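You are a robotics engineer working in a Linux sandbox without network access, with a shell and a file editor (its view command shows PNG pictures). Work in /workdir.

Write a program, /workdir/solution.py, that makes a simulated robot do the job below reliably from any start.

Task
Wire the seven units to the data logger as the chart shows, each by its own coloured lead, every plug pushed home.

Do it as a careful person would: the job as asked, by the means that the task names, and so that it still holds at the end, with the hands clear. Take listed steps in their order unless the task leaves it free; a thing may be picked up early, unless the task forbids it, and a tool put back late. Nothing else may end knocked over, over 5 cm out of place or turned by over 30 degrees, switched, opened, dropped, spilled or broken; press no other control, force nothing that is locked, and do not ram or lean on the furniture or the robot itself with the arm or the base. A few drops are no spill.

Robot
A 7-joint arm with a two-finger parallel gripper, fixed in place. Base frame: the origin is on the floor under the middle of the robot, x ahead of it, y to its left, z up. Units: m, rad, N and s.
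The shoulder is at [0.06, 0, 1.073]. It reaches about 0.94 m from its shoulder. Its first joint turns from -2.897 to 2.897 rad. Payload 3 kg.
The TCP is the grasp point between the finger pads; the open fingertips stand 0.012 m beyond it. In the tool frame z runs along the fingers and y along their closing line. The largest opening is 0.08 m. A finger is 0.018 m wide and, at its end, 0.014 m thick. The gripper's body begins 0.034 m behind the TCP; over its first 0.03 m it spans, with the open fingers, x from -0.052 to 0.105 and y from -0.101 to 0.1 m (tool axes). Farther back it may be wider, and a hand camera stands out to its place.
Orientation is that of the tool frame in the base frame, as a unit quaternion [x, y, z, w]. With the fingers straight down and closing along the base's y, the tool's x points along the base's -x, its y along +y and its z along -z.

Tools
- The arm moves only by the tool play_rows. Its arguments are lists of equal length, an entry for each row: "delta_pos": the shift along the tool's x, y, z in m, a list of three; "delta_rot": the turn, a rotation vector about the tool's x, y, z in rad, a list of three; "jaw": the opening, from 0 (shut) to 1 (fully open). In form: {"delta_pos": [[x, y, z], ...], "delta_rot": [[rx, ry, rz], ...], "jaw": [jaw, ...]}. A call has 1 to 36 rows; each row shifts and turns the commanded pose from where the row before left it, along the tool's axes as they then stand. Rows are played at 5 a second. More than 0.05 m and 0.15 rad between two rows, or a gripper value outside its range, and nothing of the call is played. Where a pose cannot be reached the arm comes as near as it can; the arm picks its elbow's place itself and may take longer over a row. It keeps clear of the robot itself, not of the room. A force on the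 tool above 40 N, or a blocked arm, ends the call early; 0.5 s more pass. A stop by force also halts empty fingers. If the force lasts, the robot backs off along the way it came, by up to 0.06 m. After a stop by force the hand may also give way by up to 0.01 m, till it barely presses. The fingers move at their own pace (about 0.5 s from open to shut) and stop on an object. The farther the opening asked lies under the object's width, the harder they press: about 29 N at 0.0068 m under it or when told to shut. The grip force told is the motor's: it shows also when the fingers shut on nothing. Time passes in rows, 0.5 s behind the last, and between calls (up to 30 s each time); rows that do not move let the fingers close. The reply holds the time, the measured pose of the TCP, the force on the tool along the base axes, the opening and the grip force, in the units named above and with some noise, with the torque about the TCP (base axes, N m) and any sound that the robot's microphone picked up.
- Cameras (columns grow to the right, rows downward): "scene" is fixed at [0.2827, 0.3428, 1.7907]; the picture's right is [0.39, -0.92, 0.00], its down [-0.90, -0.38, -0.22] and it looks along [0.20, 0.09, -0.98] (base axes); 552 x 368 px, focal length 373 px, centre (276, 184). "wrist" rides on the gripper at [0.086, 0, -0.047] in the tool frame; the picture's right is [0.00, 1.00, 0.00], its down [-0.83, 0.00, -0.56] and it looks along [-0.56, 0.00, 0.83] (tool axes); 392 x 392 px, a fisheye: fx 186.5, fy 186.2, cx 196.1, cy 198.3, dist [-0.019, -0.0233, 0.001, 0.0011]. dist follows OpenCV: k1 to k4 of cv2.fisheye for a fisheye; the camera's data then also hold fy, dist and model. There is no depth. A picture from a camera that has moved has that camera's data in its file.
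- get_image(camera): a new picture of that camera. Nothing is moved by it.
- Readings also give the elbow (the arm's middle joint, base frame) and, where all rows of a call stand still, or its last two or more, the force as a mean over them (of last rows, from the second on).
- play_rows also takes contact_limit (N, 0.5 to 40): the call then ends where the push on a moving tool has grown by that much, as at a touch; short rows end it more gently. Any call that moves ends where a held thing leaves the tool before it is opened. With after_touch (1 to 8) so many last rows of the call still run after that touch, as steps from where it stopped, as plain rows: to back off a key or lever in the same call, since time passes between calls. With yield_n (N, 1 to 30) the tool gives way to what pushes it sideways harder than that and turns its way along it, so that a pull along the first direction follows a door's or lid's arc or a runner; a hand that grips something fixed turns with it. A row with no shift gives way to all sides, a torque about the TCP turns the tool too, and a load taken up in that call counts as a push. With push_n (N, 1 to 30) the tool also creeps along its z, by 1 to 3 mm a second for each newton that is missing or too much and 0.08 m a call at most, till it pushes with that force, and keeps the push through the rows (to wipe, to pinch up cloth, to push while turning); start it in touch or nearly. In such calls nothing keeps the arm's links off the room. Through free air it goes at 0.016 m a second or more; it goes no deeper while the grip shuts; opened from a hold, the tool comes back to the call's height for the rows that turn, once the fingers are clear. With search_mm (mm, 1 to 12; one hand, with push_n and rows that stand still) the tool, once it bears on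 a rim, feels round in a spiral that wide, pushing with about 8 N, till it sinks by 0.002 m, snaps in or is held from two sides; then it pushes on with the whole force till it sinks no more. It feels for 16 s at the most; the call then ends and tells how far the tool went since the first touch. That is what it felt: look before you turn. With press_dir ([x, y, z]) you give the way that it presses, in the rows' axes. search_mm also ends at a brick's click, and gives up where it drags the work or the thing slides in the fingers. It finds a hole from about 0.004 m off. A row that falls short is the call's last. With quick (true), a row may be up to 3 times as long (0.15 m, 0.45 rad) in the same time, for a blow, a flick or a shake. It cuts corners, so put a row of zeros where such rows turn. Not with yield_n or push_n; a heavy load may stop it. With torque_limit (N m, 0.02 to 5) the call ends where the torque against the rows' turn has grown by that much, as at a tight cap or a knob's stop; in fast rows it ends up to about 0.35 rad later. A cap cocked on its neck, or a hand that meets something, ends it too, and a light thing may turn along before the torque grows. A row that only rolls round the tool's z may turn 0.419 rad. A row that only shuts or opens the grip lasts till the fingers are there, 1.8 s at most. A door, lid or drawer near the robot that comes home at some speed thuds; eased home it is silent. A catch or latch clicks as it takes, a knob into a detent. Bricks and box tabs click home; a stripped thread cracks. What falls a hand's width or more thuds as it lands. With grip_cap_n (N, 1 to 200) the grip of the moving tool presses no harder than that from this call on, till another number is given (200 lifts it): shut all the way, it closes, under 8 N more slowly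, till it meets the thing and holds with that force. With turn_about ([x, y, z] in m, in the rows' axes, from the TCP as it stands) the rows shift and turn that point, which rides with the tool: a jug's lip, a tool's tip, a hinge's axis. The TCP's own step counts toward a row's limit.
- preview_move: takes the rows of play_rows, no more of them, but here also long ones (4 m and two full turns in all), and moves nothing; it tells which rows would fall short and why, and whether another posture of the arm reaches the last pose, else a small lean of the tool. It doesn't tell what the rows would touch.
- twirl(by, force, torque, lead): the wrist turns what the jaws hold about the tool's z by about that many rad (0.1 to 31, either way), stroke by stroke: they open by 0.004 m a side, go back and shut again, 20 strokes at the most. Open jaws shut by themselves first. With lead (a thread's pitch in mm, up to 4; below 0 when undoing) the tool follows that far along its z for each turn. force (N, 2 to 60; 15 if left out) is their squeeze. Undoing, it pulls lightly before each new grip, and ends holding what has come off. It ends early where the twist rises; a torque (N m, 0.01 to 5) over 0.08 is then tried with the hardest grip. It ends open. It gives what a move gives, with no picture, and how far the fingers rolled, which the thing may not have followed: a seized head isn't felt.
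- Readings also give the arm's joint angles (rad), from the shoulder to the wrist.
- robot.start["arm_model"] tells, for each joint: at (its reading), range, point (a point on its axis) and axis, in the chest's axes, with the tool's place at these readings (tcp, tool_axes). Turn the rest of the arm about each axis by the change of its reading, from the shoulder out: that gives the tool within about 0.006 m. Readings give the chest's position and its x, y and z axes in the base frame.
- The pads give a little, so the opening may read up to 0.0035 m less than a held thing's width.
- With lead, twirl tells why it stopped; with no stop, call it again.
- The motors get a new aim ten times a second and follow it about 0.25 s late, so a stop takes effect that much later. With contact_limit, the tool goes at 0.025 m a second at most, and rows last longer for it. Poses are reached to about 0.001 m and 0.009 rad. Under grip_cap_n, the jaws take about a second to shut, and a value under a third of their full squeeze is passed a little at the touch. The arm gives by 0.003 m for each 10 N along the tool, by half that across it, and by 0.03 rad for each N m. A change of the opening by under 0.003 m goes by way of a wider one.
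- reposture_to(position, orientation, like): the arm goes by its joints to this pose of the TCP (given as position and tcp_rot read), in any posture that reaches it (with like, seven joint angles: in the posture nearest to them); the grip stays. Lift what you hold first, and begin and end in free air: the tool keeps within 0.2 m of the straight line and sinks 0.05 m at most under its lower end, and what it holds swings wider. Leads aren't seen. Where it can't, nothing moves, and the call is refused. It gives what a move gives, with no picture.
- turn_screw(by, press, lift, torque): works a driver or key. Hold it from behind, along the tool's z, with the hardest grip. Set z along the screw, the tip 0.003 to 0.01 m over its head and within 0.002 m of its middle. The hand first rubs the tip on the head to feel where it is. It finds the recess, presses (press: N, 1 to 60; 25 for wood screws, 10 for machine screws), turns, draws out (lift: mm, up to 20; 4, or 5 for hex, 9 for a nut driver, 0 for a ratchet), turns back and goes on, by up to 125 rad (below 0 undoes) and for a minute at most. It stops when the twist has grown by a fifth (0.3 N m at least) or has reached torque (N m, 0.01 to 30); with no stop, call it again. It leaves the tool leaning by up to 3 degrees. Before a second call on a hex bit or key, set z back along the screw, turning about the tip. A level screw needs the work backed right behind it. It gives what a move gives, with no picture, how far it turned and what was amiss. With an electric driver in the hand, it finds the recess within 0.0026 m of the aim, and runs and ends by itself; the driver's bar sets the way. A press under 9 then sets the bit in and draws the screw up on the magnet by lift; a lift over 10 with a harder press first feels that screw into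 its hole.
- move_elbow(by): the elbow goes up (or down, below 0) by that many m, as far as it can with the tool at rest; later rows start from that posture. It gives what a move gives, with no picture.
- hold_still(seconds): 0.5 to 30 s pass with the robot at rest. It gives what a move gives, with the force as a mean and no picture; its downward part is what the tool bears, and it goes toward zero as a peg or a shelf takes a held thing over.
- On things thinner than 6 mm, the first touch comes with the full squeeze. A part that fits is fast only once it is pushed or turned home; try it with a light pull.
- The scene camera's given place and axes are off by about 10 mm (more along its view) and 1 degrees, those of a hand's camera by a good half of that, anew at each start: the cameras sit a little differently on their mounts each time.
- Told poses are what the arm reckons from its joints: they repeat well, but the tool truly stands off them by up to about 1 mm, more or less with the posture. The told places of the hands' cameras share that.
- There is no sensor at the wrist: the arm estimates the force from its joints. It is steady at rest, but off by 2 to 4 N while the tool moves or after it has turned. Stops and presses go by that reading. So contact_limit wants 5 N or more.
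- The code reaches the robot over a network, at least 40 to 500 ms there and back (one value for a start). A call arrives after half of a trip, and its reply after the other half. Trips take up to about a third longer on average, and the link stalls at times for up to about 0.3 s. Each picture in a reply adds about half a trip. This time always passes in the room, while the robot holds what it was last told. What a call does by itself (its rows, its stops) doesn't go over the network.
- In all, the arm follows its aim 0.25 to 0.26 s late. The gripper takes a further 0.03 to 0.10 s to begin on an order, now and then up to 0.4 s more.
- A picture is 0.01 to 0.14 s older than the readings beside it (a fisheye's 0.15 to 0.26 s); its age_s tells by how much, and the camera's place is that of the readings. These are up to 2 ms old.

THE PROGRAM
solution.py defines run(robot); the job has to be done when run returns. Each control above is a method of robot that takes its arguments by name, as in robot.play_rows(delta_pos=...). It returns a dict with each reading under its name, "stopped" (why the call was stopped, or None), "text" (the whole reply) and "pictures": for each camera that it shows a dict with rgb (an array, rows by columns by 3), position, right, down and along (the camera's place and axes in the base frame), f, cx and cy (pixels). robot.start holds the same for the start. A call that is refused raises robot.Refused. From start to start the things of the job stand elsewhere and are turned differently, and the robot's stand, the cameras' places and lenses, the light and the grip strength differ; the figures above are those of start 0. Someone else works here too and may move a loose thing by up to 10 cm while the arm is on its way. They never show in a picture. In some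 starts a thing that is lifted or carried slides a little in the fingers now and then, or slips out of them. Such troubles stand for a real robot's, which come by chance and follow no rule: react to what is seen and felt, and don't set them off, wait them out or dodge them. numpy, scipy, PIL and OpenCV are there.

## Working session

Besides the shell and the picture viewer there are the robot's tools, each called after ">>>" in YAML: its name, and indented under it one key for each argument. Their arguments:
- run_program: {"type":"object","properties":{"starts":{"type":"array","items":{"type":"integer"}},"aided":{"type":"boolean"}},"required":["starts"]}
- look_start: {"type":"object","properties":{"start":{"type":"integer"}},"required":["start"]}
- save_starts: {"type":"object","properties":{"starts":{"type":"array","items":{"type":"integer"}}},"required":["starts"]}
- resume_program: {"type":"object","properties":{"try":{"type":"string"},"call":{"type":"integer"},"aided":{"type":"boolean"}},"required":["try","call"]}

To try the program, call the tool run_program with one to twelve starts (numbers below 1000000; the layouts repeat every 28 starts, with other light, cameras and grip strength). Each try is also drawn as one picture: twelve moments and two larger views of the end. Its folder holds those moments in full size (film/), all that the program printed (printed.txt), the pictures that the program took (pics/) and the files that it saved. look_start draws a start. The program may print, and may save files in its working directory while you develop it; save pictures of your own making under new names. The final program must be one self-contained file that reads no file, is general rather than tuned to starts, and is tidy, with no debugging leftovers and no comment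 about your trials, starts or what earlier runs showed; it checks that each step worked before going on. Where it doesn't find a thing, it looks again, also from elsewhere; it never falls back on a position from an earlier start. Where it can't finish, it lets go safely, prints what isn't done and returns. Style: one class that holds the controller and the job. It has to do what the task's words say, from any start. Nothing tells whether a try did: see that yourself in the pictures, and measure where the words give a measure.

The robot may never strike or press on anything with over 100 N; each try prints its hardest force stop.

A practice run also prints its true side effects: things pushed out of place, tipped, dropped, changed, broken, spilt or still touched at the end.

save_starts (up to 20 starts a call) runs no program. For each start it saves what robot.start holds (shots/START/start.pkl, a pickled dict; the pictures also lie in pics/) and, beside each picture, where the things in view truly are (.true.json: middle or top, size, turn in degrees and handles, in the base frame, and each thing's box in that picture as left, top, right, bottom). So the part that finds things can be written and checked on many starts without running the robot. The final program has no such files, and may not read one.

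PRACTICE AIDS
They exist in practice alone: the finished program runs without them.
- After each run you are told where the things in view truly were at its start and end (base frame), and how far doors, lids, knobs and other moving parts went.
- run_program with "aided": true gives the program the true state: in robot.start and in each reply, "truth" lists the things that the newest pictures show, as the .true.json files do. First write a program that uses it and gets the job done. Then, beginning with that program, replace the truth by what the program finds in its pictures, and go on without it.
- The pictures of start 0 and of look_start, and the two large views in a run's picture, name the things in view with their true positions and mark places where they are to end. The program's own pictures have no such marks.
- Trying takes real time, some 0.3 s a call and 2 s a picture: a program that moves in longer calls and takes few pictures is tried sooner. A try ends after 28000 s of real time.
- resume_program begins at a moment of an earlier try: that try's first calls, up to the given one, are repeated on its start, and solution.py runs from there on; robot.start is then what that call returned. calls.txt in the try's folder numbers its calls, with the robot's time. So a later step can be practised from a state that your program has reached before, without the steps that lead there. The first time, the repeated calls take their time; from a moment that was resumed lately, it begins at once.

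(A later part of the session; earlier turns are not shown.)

```bash
cd /workdir && ls && wc -l src/*.py && cat mk.sh && cat src/a_head.py
```

```text
__pycache__
brief.sh
cal0.pkl
geo.py
lib0.py
lib1.py
mk.sh
mkx.py
mont.py
off.py
pics
runs
seq.py
shots
solution.py
sq.py
src
src_011
src_012
src_016
src_018
src_old
start0
t1.py
t10.py
t11.py
t12.py
t13.py
t14.py
t15.py
t16.py
t17.py
t18.py
t19.py
t2.py
t20.py
t21.py
t22.py
t23.py
t24.py
t25.py
t26.py
t27.py
t28.py
t29.py
t3.py
t30.py
t31.py
t32.py
t33.py
t34.py
t4.py
t5.py
t6.py
t7.py
t8.py
t9.py
tr.py
v
   82 src/a_head.py
   89 src/b_motion.py
   42 src/c_camera.py
  158 src/d_locate.py
   68 src/e_chart.py
  201 src/f_plugs.py
  120 src/g_map.py
  367 src/h_take.py
  111 src/i_insert.py
  146 src/j_job.py
   14 src/x1.py
    9 src/x2.py
   25 src/x3.py
   11 src/x4.py
   24 src/xx.py
   79 src/y0.py
   10 src/y1.py
   57 src/zdev.py
 1613 total
#!/bin/bash
cd /workdir; cat src/[a-w]_*.py src/zdev.py src/$1.py > solution.py; python3 -m py_compile solution.py
"""Wire seven units to a data logger, each by its own coloured lead.

Places are given in the bench frame: x runs along the row of devices, y into their front
faces and z up from the table, with the origin under the logger's middle port.
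"""
from collections import Counter, namedtuple
from functools import partial
from itertools import combinations, permutations, product
from types import SimpleNamespace

import cv2
import numpy as np
from scipy.ndimage import map_coordinates
from scipy.optimize import least_squares, linear_sum_assignment
from scipy.spatial.transform import Rotation

UP = np.array([0.0, 0.0, 1.0])
AHEAD = np.array([0.0, 1.0, 0.0])

# The equipment. A kind of plug: its body, the length of its metal tip and its socket's mouth.
Kind = namedtuple("Kind", "width height tip mouth round")
JACK = Kind(0.012, 0.012, 0.014, (0.0044, 0.0044), True)
BARREL = Kind(0.013, 0.013, 0.011, (0.0064, 0.0064), True)
FLAT = Kind(0.018, 0.012, 0.009, (0.0133, 0.0057), False)
TALL = Kind(0.016, 0.014, 0.013, (0.0132, 0.0091), False)
BODY, SLEEVE, BEVEL, CABLE = 0.028, 0.010, 0.0012, 0.47
LEADS = {"red": JACK, "green": FLAT, "yellow": JACK, "blue": TALL,
         "white": FLAT, "purple": TALL, "orange": BARREL}
HUES = {"red": 2, "orange": 23, "yellow": 46, "green": 123, "blue": 220, "purple": 270}
Plug = namedtuple("Plug", "colour centre axes match")
Socket = namedtuple("Socket", "name x kind")
UNITS = [Socket("BEACON", -0.4125, JACK), Socket("FORCE", -0.3375, FLAT),
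         Socket("BUMPER", -0.2625, JACK), Socket("CAMERA", -0.1875, TALL),
         Socket("SONAR", 0.1875, FLAT), Socket("TRACKER", 0.2625, TALL),
         Socket("12 V", 0.3375, BARREL)]
PORTS = [Socket(f"port {i + 1}", 0.038 * (i - 3), kind)
         for i, kind in enumerate((FLAT, JACK, TALL, JACK, TALL, FLAT, BARREL))]
SOCKET_Z, HOUSING_Z, ROW_ENDS = 0.040, 0.076, (-0.444, 0.369)
USUAL_TABLE_Z, TABLE_FRONT, TABLE_END = 0.74, -0.31, 0.37

# The chart: where its board stands, and its layout in pixels once it is set straight.
CHART_FOOT, CHART_LEAN = 0.16, 0.45
PITCH, LETTER_SIZE, DIGIT_SIZE, BAR = 40, 21, 25, (240, 390)
NAME_COLUMN, PORT_COLUMN = slice(20, 236), slice(500, 610)
CHART_VIEWS = [((0, -0.03, 0.27), 0.8), ((0.03, -0.01, 0.26), 0.9), ((-0.04, -0.01, 0.26), 0.9),
               ((0, -0.08, 0.25), 0.8), ((0.06, -0.05, 0.28), 0.8), ((-0.07, -0.05, 0.28), 0.8)]

CAMERA, FINGER, FINGERTIP = np.array([0.086, 0, -0.047]), 0.015, 0.012
TILT = 0.24
FAST, SLOW = 0.045, 0.004
PINCH_Z, GRIP_Z, CARRY_Z = 0.0135, 0.016, 0.075
HEADROOM, ASIDE = 0.02, [-0.04, -0.03, -0.02, -0.01, 0.01, 0.02, 0.03, 0.04]
LIFT_REACH = 0.05
HOVER_Y = -0.125
TRIES = 24
STATIONS = [(-0.33, -0.15), (-0.05, -0.15), (0.22, -0.15)]
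CORNERS = [(-0.19, -0.1), (0.09, -0.1), (0.3, -0.24), (0.05, -0.27), (-0.22, -0.27), (-0.48, -0.2)]
SEAT_STATIONS = (-0.375, -0.225, -0.06, 0.06, 0.25)
FLAT_ON_TABLE = [0.01, 0.01, 0, 0, 0, 0.8]
LIFTED = [0.004, 0.004, 0.004, 0.1, 0, 0.1]
# Maps of the table have a cell for each square millimetre.
MAP_CORNER, MAP_SHAPE = np.array([-0.7, -0.42]), (480, 1200)
HEIGHTS = np.arange(-0.0055, 0.065, 0.004)
Grip = namedtuple("Grip", "cost place heading width opening shallow run aside floor")
Hold = namedtuple("Hold", "cost grip back pointing")


class Wiring:
    class Failed(Exception):
        """A step that did not work."""

    def __init__(self, robot):
        self.robot = robot
        self.reply = robot.start
        self.origin, self.axes = np.array([0.0, 0.0, USUAL_TABLE_Z]), np.eye(3)
        self.mount = np.zeros(6)
        self.jaw = 1.0
        self.aim = self.measured()
        self.chart, self.filled = {}, {}
        self.sights, self.lying, self.missed, self.laid, self.sounds = [], [], [], [], []
        self.upsets = 0
```

```bash
cd /workdir && cat src/b_motion.py src/c_camera.py
```

```text
    # ---------------------------------------------------------------- moving

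    @staticmethod
    def forward(heading):
        return np.array([-np.sin(heading), np.cos(heading), 0.0])

    @staticmethod
    def level(heading):
        return Rotation.from_rotvec(heading * UP).as_matrix()

    @staticmethod
    def heading(axes):
        return np.arctan2(-axes[0, 1], axes[1, 1])

    @staticmethod
    def hand(heading=0.0, tilt=TILT):
        """The tool's axes: fingers down and leaning ahead by tilt, the camera behind them."""
        turn = Rotation.from_euler("xz", [tilt, heading]).as_matrix()
        return turn @ np.array([[0.0, -1.0, 0.0], [-1.0, 0.0, 0.0], [0.0, 0.0, -1.0]])

    def measured(self):
        return np.array(self.reply["position"]), Rotation.from_quat(self.reply["tcp_rot"]).as_matrix()

    def measured_place(self):
        return self.on_bench(self.measured())[0]

    def on_bench(self, pose):
        return (pose[0] - self.origin) @ self.axes, self.axes.T @ pose[1]

    @property
    def place(self):
        return self.on_bench(self.aim)[0]

    @property
    def turn(self):
        return self.on_bench(self.aim)[1]

    def rows(self, legs):
        """Rows through the legs (place, axes or None, step), and the pose where they end."""
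        place, turn = self.on_bench(self.aim)
        shifts, turns = [], []
        for goal, axes, step in legs:
            way = np.asarray(goal, float) - place
            spin = np.zeros(3) if axes is None else Rotation.from_matrix(turn.T @ axes).as_rotvec()
            count = int(np.ceil(max(1, np.linalg.norm(way) / step, np.linalg.norm(spin) / 0.14)))
            for _ in range(count):
                shifts.append((way @ turn / count).tolist())
                turns.append((spin / count).tolist())
                turn = turn @ Rotation.from_rotvec(spin / count).as_matrix()
            place = place + way
        return shifts, turns, (self.origin + self.axes @ place, self.axes @ turn)

    def move(self, *legs, jaw=None, rest=0, **options):
        """Play the legs, then rest rows. Tells whether nothing stopped the arm."""
        if jaw is not None:
            self.jaw = float(np.clip(jaw / 0.08, 0, 1))
        shifts, turns, end = self.rows(legs)
        shifts, turns = shifts + [[0, 0, 0]] * rest, turns + [[0, 0, 0]] * rest
        for i in range(0, len(shifts), 36):
            part = slice(i, i + 36)
            self.reply = self.robot.play_rows(delta_pos=shifts[part], delta_rot=turns[part],
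                                              jaw=[self.jaw] * len(shifts[part]), **options)
            self.sounds += [word for line in self.reply["text"].splitlines() if line.startswith("heard")
                            for word in ("snap", "pop") if word in line]
            if self.reply["stopped"]:
                self.aim = self.measured()
                return False
        self.aim = end
        place, turn = self.measured()
        free = np.linalg.norm(self.reply["wrist_force"]) < 5
        astray = np.linalg.norm(place - end[0]) > 0.0015 or np.abs(turn - end[1]).max() > 0.015
        if free and astray:
            self.aim = place, turn
        return True

    def reaches(self, goal, axes):
        shifts, turns, _ = self.rows([(goal, axes, 0.1)])
        reply = self.robot.preview_move(delta_pos=shifts, delta_rot=turns, jaw=[self.jaw] * len(shifts))
        return "fall short" not in reply["text"]

    def travel(self, goal, axes, clear=0.11, **options):
        """Go to a pose by way of a height that clears the leads."""
        here, goal = self.place, np.asarray(goal, float)
        legs = [(np.r_[here[:2], clear], None, FAST)] if here[2] < clear - 0.005 else []
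        if goal[2] < clear - 0.005:
            legs.append((np.r_[goal[:2], clear], axes, FAST))
        if not self.move(*legs, (goal, axes, FAST), **options):
            raise self.Failed("the arm was stopped on its way")

    # ---------------------------------------------------------------- pictures

    def look(self, camera="wrist"):
        return self.view(self.robot.get_image(camera=camera)["pictures"][camera])

    def view(self, picture):
        axes = np.column_stack([picture["right"], picture["down"], picture["along"]])
        return SimpleNamespace(
            rgb=picture["rgb"].astype(np.float32), position=np.array(picture["position"]), axes=axes,
            focal=np.array([picture["f"], picture.get("fy", picture["f"])]),
            centre=np.array([picture["cx"], picture["cy"]]), dist=picture.get("dist"),
            leads=None, ignored=np.zeros(picture["rgb"].shape[:2], np.float32))

    def eye(self, view):
        """The camera's place and axes on the bench, with its mount put right."""
        mount = np.zeros(6) if view.dist is None else self.mount
        return self.on_bench((view.position + view.axes @ mount[:3],
                              view.axes @ Rotation.from_rotvec(mount[3:]).as_matrix()))

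    def project(self, view, points):
        """Pixels of bench points; those out of sight come to lie far outside the picture."""
        place, axes = self.eye(view)
        local = (np.asarray(points, float) - place) @ axes
        if view.dist is None:
            scale, seen = 1 / np.maximum(local[..., 2], 1e-3), local[..., 2] > 0.05
        else:
            off = np.maximum(np.hypot(local[..., 0], local[..., 1]), 1e-9)
            angle = np.arctan2(off, local[..., 2])
            scale = angle * np.polyval([*view.dist[::-1], 1], angle ** 2) / off
            seen = angle < 1.06
        pixels = view.centre + view.focal * local[..., :2] * scale[..., None]
        return np.where(seen[..., None], pixels, -1000.0)

    @staticmethod
    def pick(image, pixels, method=cv2.INTER_LINEAR):
        return cv2.remap(image, pixels.astype(np.float32), None, method)

    @staticmethod
    def grid(xs, ys, zs):
        """Bench points on a lattice, without the axes that hold a single value."""
        return np.squeeze(np.stack(np.meshgrid(xs, ys, zs, indexing="ij"), -1).transpose(2, 1, 0, 3))
```

```bash
cd /workdir && cat src/f_plugs.py src/g_map.py
```

```text
    # ---------------------------------------------------------------- seeing leads and plugs

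    @staticmethod
    def whiteness(rgb):
        """How surely each pixel is paler than the table round it, and set off from it by an edge."""
        pale = rgb.min(2)
        unshaded = cv2.blur(np.where(rgb.max(2) < 0.3, 1, pale), (3, 3))
        unshaded = cv2.morphologyEx(unshaded, cv2.MORPH_CLOSE, np.ones((21, 21)))
        usual = np.maximum(cv2.morphologyEx(unshaded, cv2.MORPH_OPEN, np.ones((45, 45))),
                           cv2.medianBlur(np.uint8(np.clip(unshaded * 100, 1, 255)), 81) / np.float32(100))
        slope = np.hypot(*np.gradient(np.log(cv2.GaussianBlur(rgb.mean(2), (0, 0), 1) + 0.05)))
        _, areas = cv2.connectedComponents(np.uint8(slope < 0.02), connectivity=4)
        sizes = np.bincount(areas.ravel())
        table = (np.bincount(areas.ravel(), np.ravel(pale > 1.12 * usual)) < 0.6 * sizes) & (sizes > 150)
        beside = cv2.dilate(cv2.blur(pale, (3, 3)) * (table[areas] & (areas > 0)), np.ones((9, 9)))
        return np.clip((pale / np.maximum(usual, beside) - 1.05) / 0.14, 0, 1)

    def lead_masks(self, view):
        """For each lead, how surely each pixel of a hand's picture shows it."""
        if view.leads is None:
            ground = self.grid(np.arange(-0.44, 0.36, 0.004), np.arange(-0.3, -0.02, 0.004), 0.0)
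            table = self.pick(view.rgb, self.project(view, ground)).reshape(-1, 3)
            rgb = view.rgb / np.median(table[table.sum(1) > 40], 0)
            hue, depth, light = cv2.split(cv2.cvtColor(rgb, cv2.COLOR_RGB2HSV))
            chroma = depth * light
            depth = chroma / (light + 0.15)
            nearest = np.argmin([np.abs((hue - own + 180) % 360 - 180) for own in HUES.values()], 0)
            view.leads = {}
            for i, colour in enumerate(HUES):
                own = chroma * (nearest == i)
                full = np.maximum(cv2.dilate(own, np.ones((5, 5))), 0.22)
                view.leads[colour] = np.clip(2.5 * own / full - 0.8, 0, 1) * np.clip((depth - 0.12) / 0.1, 0, 1)
            view.leads["white"] = self.whiteness(rgb) * (depth < 0.25)
        return view.leads

    @staticmethod
    def plug_parts(colour):
        """Corners of what surely shows a plug's colour (body, sleeve), of what may, and of its tip."""
        kind = LEADS[colour]
        half = np.array([kind.width, BODY, kind.height]) / 2
        body = np.array([signs * (half - BEVEL * (1 - edge))
                         for signs in product((-1, 1), repeat=3) for edge in np.eye(3)])

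        def cone(*rings):
            return np.array([[radius * np.cos(a), -BODY / 2 - back, radius * np.sin(a)]
                             for a in np.arange(8) * np.pi / 4 for radius, back in rings])

        lit = body[body[:, 2] > 0] if colour == "white" else body
        tip = np.array(list(product((-0.5, 0.5), (0, 1), (-0.5, 0.5)))) * [kind.mouth[0], kind.tip, kind.mouth[1]]
        return lit, cone((0.002, 0), (0.001, 0.016)), body, cone((0.0045, 0), (0.004, 0.02)), tip + BODY / 2 * AHEAD

    def outside(self, view, points, pixels):
        """How far the pixels lie outside the outline of a convex part."""
        corners = self.project(view, points)
        corners = corners[cv2.convexHull(corners.astype(np.float32), returnPoints=False)[:, 0]]
        normals = (np.roll(corners, -1, 0) - corners)[:, ::-1] * [1, -1]
        normals /= np.linalg.norm(normals, axis=1, keepdims=True) + 1e-9
        return (pixels @ normals.T - (corners * normals).sum(1)).max(1)

    def shape(self, view, parts):
        """A mask of the pixels that convex parts, each given by its corners, take up in a picture."""
        mask = np.zeros(view.rgb.shape[:2], np.float32)
        for part in parts:
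            corners = self.project(view, part).reshape(-1, 2)
            if corners.min() > -1000:
                cv2.fillConvexPoly(mask, cv2.convexHull(np.int32(corners * 16)), 1, shift=4)
        return mask

    def outline(self, view, plugs, parts=slice(2, 4)):
        return self.shape(view, [plug.centre + part @ plug.axes.T
                                 for plug in plugs for part in self.plug_parts(plug.colour)[parts]])

    def hidden(self, view, colour, others=()):
        """How surely other leads or the other plugs hide each pixel."""
        masks = [mask for other, mask in self.lead_masks(view).items() if other != colour]
        return cv2.dilate(np.max(masks + [self.outline(view, others), view.ignored], 0), np.ones((2, 2)))

    def patch(self, view, plug, others):
        """The pixels round a plug, how much they show of its lead and how little they are hidden."""
        middle = self.project(view, plug.centre)
        reach = 0.033 * view.focal[0] / np.linalg.norm(plug.centre - self.eye(view)[0])
        rows, columns = np.indices(view.rgb.shape[:2])
        near = np.hypot(columns - middle[0], rows - middle[1]) < reach
        return (np.column_stack([columns[near], rows[near]]), self.lead_masks(view)[plug.colour][near],
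                1 - self.hidden(view, plug.colour, others)[near])

    def fit_plug(self, views, plug, spread, others=(), steps=20):
        """The plug, shifted and turned in its own axes within about the spread, that best fits the pictures."""
        parts, spread = self.plug_parts(plug.colour), np.array(spread)
        patches = [self.patch(view, plug, others) for view in views]
        shown, clear = (np.concatenate([patch[i] for patch in patches]) for i in (1, 2))

        def posed(units):
            change = np.zeros(6)
            change[spread > 0] = units * spread[spread > 0]
            return plug.centre + plug.axes @ change[:3], plug.axes @ Rotation.from_rotvec(change[3:]).as_matrix()

        def distances(units, parts):
            centre, axes = posed(units)
            return np.hstack([[self.outside(view, centre + part @ axes.T, pixels) for part in parts]
                              for view, (pixels, _, _) in zip(views, patches)])

        def misses(units):
            cover = 0.5 - 0.5 * np.tanh(distances(units, parts[:4]))
            return np.r_[(np.clip(shown, cover[:2].max(0), cover.max(0)) - shown) * clear, units]

        fit = least_squares(misses, np.zeros(np.count_nonzero(spread)), max_nfev=steps, ftol=1e-3)
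        lit, sleeve, body, cable, tip = distances(fit.x, parts)
        zones = (lit < -0.5, (sleeve < 0) & (body > 1), (body > 1) & (body < 4) & (cable > 0), (tip < 1) & (body > 1))
        shares = [(shown * clear)[zone].sum() / (0.9 * clear[zone].sum() + 0.1 * zone.sum() + 1) for zone in zones]
        return Plug(plug.colour, *posed(fit.x), np.dot(shares, (1, 0.5, -0.7, -0.3 * (plug.colour != "white"))) - 0.5)

    def plug_guesses(self, colour, evidence, corner, spots):
        """Among spots on a millimetre map of a lead's colour, the likeliest plug and its likeliest reverse."""
        half = LEADS[colour].width / 2
        body = self.grid(np.linspace(0.0015 - half, half - 0.0015, 4), np.linspace(-0.012, 0.012, 7), 0.0)
        tail = self.grid(0.0, -np.linspace(0.016, 0.03, 6), 0.0)
        flanks = self.grid([-half - 0.004, half + 0.004], np.linspace(-0.012, 0.012, 5), 0.0)
        ends = self.grid([-half, half], [-0.02, 0.018], 0.0)
        front = self.grid(np.linspace(-half, half, 5), 0.019, 0.0)
        parts = [part.reshape(-1, 3) for part in (body, tail, flanks, ends, front)]
        weights = np.concatenate([np.full(len(part), weight / len(part))
                                  for part, weight in zip(parts, (1.5, 0.5, -0.4, -0.3, -0.3))])
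        turns = [self.level(heading) for heading in np.arange(24) * np.pi / 12]
        scores = np.array([self.pick(evidence, (spots[:, None] + np.vstack(parts) @ turn.T - corner)[..., :2] / 0.001)
                           @ weights for turn in turns])
        turn, spot = np.unravel_index(scores.argmax(), scores.shape)
        scores[:, np.linalg.norm(spots - spots[spot], axis=1) > 0.01] = -9
        scores[np.abs((np.arange(24) - turn) % 24 - 12) > 3] = -9
        picks = (turn, spot), np.unravel_index(scores.argmax(), scores.shape)
        return [Plug(colour, spots[j], turns[i], 0) for i, j in picks]

    def lying_plugs(self, view, colour):
        """The plugs of one lead that lie on the table in a picture, the surest first."""
        xs = self.eye(view)[0][0] + np.arange(-0.2, 0.2, 0.001)
        ground = self.grid(xs, np.arange(-0.35, -0.002, 0.001), LEADS[colour].height / 2)
        pixels = self.project(view, ground)
        disc = cv2.getStructuringElement(cv2.MORPH_ELLIPSE, (13, 13)).astype(np.float32)
        untried = (np.linalg.norm(pixels - view.centre, axis=2) < 168) & (ground[..., 1] < -0.008)
        seated, found = [self.seated(socket, own) for socket, own in self.filled.items()], []
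        for _ in range(5):
            hidden = self.pick(self.hidden(view, colour, seated + found), pixels)
            shown = self.pick(self.lead_masks(view)[colour], pixels) * (1 - hidden)
            own, other = (cv2.filter2D(mask, -1, disc / disc.sum()) for mask in (shown, hidden))
            spots = ground[untried & (own > 0.4) & (own > 0.75 * (1 - other))][::3]
            if len(spots) < 8:
                break
            guesses = self.plug_guesses(colour, 2 * shown + hidden - 1, ground[0, 0], spots)
            untried &= np.linalg.norm(ground - guesses[0].centre, axis=2) > 0.009
            plug = max((self.fit_plug([view], guess, FLAT_ON_TABLE, seated + found, steps=6) for guess in guesses),
                       key=lambda plug: plug.match)
            found += [plug] * int(plug.match > 0.45 and plug.centre[1] < -0.006)
        found = [self.fit_plug([view], plug, FLAT_ON_TABLE, seated + [p for p in found if p is not plug])
                 for plug in found]
        return sorted((plug for plug in found if plug.match > 0.55), key=lambda plug: -plug.match)

    def hover(self, eye, tilt):
        """A picture from a place, or from as near to it as the arm reaches."""
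        axes = self.hand(0, tilt)
        goal = np.array(eye) - axes @ CAMERA
        inward = (-self.origin @ self.axes - goal) * [1, 1, 0]
        for _ in range(6):
            if self.reaches(goal, axes):
                break
            goal += 0.025 * inward / np.linalg.norm(inward)
        self.travel(goal, axes, jaw=0.08, rest=2)
        return self.look()

    def look_down(self, x, y):
        """A picture from over a place; notes where free plugs lie in it."""
        view = self.hover([x, min(y, HOVER_Y), 0.2], -0.25)
        view.plugs = [plug for colour in LEADS if self.open_ends(colour)
                      for plug in self.lying_plugs(view, colour)[:len(self.open_ends(colour))]]
        self.lying = view.plugs + [
            old for old in self.lying if abs(old.centre[0] - x) > 0.13
            and all(np.linalg.norm(old.centre - plug.centre) > 0.02 for plug in view.plugs)]
        return view

    def seek(self, colour):
        """A picture from over a free plug of the lead, or over both, or None."""
        def middle(plugs):
            spots = np.array([plug.centre[:2] for plug in plugs if plug.colour == colour])
            return [spots[np.linalg.norm(spots - spots[0], axis=1) < 0.09].mean(0)] if len(spots) else []

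        known = [spot + [aside, 0] for spot in middle(self.lying) for aside in (0, -0.06, 0.06)]
        start = known[0][0] if known else self.place[0]
        for place in known + sorted(STATIONS, key=lambda place: abs(place[0] - start)) + CORNERS:
            found = None
            for _ in range(3):
                view = self.look_down(*place)
                seen = middle(view.plugs)
                if not seen:
                    break
                found = view
                if abs(seen[0][0] - place[0]) < 0.03 and abs(min(seen[0][1], HOVER_Y) - min(place[1], HOVER_Y)) < 0.05:
                    break
                place = seen[0]
            if found:
                return found
        return None


    # ---------------------------------------------------------------- mapping the cables

    @staticmethod
    def cells(points):
        return (np.asarray(points)[..., :2] - MAP_CORNER) / 0.001

    def clouds(self, view, others):
        """Points of each lead: what one picture shows of it, at the height where other pictures show it too."""
        eye = self.eye(view)[0]
        ground = self.grid(np.arange(eye[0] - 0.3, min(eye[0] + 0.3, TABLE_END + 0.04), 0.001), np.arange(-0.38, 0.03, 0.001), 0.0)
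        pixels = self.project(view, ground)
        for colour, mask in self.lead_masks(view).items():
            shown = self.pick(mask, pixels) > 0.4
            rising = (eye - ground[shown]) / eye[2]
            rays = ground[shown] + HEIGHTS[:, None, None] * rising
            volume = np.zeros((len(HEIGHTS), *shown.shape), np.float32)
            for other in others:
                likely = np.maximum(self.lead_masks(other)[colour], 0.25 * self.hidden(other, colour))
                volume[:, shown] += map_coordinates(likely, self.project(other, rays).T[::-1], order=1).T
            weight, *layers = (cv2.GaussianBlur(layer, (0, 0), 3)[shown] for layer in (np.float32(shown), *volume))
            agreement = np.array(layers) / weight
            best = agreement[1:-1].argmax(0) + 1
            under, peak, over = (agreement[best + step, np.arange(len(best))] for step in (-1, 0, 1))
            height = HEIGHTS[best] + 0.002 * (over - under) / np.maximum(2 * peak - under - over, 1e-6)
            on_face = (ground[shown][:, 1] > 0) & (height > 0.018)
            sure = (peak > 0.7) & (peak >= np.maximum(under, over)) & ~on_face
            yield colour, (ground[shown] + height[:, None] * rising)[sure]

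    def survey(self, *views):
        """Maps of where each lead lies and how high, from pictures from above and two more beside each."""
        counts, sums = ({colour: np.zeros(MAP_SHAPE, np.float32) for colour in LEADS} for _ in range(2))
        middles, plugs, seen = np.array([self.eye(view)[0][0] for view in views]), [], []
        for index, view in enumerate(views):
            def nearest(x):
                return np.abs(np.subtract.outer(x, middles)).argmin(-1) == index

            trio = [view] + [self.hover(self.eye(view)[0] + [aside, -0.05, 0], -0.1) for aside in (0.05, -0.05)]
            for one in trio:
                for colour, points in self.clouds(one, [other for other in trio if other is not one]):
                    cells = np.round(self.cells(points)[:, ::-1]).astype(int)
                    kept = nearest(points[:, 0]) & ((cells >= 0) & (cells < MAP_SHAPE)).all(1)
                    np.add.at(counts[colour], tuple(cells[kept].T), 1)
                    np.add.at(sums[colour], tuple(cells[kept].T), points[kept, 2])
            plugs += [plug for plug in view.plugs if nearest(plug.centre[0])]
            seen += trio
        counts, sums = ({colour: cv2.blur(layer, (3, 3)) for colour, layer in maps.items()} for maps in (counts, sums))
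        return SimpleNamespace(cover={colour: np.minimum(count / 2.4, 1) for colour, count in counts.items()},
                               height={colour: sums[colour] / (counts[colour] + 1e-6) for colour in LEADS},
                               plugs=plugs, views=seen)

    def survey_table(self):
        return self.survey(*[self.look_down(*place) for place in STATIONS])

    def stroke(self, points, thickness):
        """A map of the cells along a line through the points."""
        return cv2.polylines(np.zeros(MAP_SHAPE, np.float32), [np.int32(self.cells(points))], False, 1, thickness)

    def follow(self, scene, colour, place, heading, steps, taken=0):
        """Points and headings along a cable, backwards from a place on it, passing by the cells that are taken."""
        own = scene.cover[colour] * (1 - taken)
        other = np.max([cover for lead, cover in scene.cover.items() if lead != colour], 0) + taken
        likely, bends, path, blind = np.maximum(own, 0.3 * np.minimum(other, 1)), np.linspace(-0.5, 0.5, 21), [], 0
        likely, heights = cv2.blur(np.float32(likely), (3, 3)), np.float32(own * scene.height[colour])
        while len(path) < steps and blind < 8:
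            rays = place - np.array([np.outer(np.arange(2, 18) * 0.001, self.forward(heading + b)) for b in bends])
            best = np.argmax(self.pick(likely, self.cells(rays)).mean(1) - 0.3 * bends ** 2)
            shown, height = (self.pick(np.float32(layer), self.cells(rays))[best, :5].mean() for layer in (own, heights))
            heading += bends[best]
            place = place - 0.004 * self.forward(heading)
            place[2] = height / shown if shown > 0.2 else place[2]
            blind = 0 if shown > 0.2 else blind + 1
            path.append((place, heading))
        return path[:len(path) - blind]

    def trace(self, scene, plug, steps=55, taken=0):
        start = plug.centre - plug.axes[:, 1] * (BODY / 2 + SLEEVE)
        return self.follow(scene, plug.colour, start, self.heading(plug.axes), steps, taken)

    def seated_strand(self, scene, colour, steps=55):
        """The cable that leaves a lead's plugged-in end, and a map of the cells of its first half."""
        for twin in self.seated_ends(colour):
            path = self.trace(scene, twin, steps)
            return path, self.stroke([twin.centre] + [place for place, _ in path[:55]], 7)
        return [], 0

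    def own_cable(self, scene, plug):
        """The cable behind a free plug, told from the strand that leaves the lead's plugged-in end."""
        return self.trace(scene, plug, taken=self.seated_strand(scene, plug.colour)[1])

    def both_ways(self, scene, colour, taken):
        """The paths to either side from a place on the longest piece of a cable that is not taken."""
        cable = cv2.morphologyEx(np.uint8(scene.cover[colour] * (1 - taken) > 0.6), cv2.MORPH_OPEN, np.ones((3, 3)))
        _, labels, stats, _ = cv2.connectedComponentsWithStats(cable)
        if stats[1:, cv2.CC_STAT_AREA].max(initial=0) < 80:
            return []
        cells = np.argwhere(labels == 1 + stats[1:, cv2.CC_STAT_AREA].argmax())
        middle = cells[len(cells) // 8]
        way = np.linalg.svd(cells[np.linalg.norm(cells - middle, axis=1) < 10] - middle)[2][0]
        start = np.r_[MAP_CORNER + 0.001 * middle[::-1], scene.height[colour][tuple(middle)]]
        one, other = (self.follow(scene, colour, start, np.arctan2(-way[1], way[0]) + turn, 130, taken)
                      for turn in (0, np.pi))
        whole = [(place, heading + np.pi) for place, heading in other[::-1]] + one
        return [whole, [(place, heading + np.pi) for place, heading in whole[::-1]]] if whole else []

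    def loose_ends(self, scene, colour):
        """The free plugs of a lead, each with its cable, found by following the cable to its ends."""
        strand, taken = self.seated_strand(scene, colour, 130)
        paths = self.both_ways(scene, colour, taken) if len(strand) < 95 else []
        if strand:
            joint = strand[:55][-1][0]
            paths = [max(paths, key=lambda path: np.linalg.norm(path[-1][0] - joint), default=strand[55:])]
        for path in paths:
            unseen = np.clip(CABLE + BODY + SLEEVE - 0.004 * (len(path) + len(strand[:55])), 0, 0.06)
            path = [(place, (heading + 2 * np.pi) % (2 * np.pi) - np.pi) for place, heading in path[::-1]]
            if len(path) > 12:
                end, heading = path[0][0], path[2][1]
                hidden = unseen * (end[1] > -0.01)
                yield (Plug(colour, end + (hidden - BODY / 2) * self.forward(heading), self.level(heading), 0),
                       path[max(round((BODY + SLEEVE - hidden) / 0.004), 0):][:55])
```

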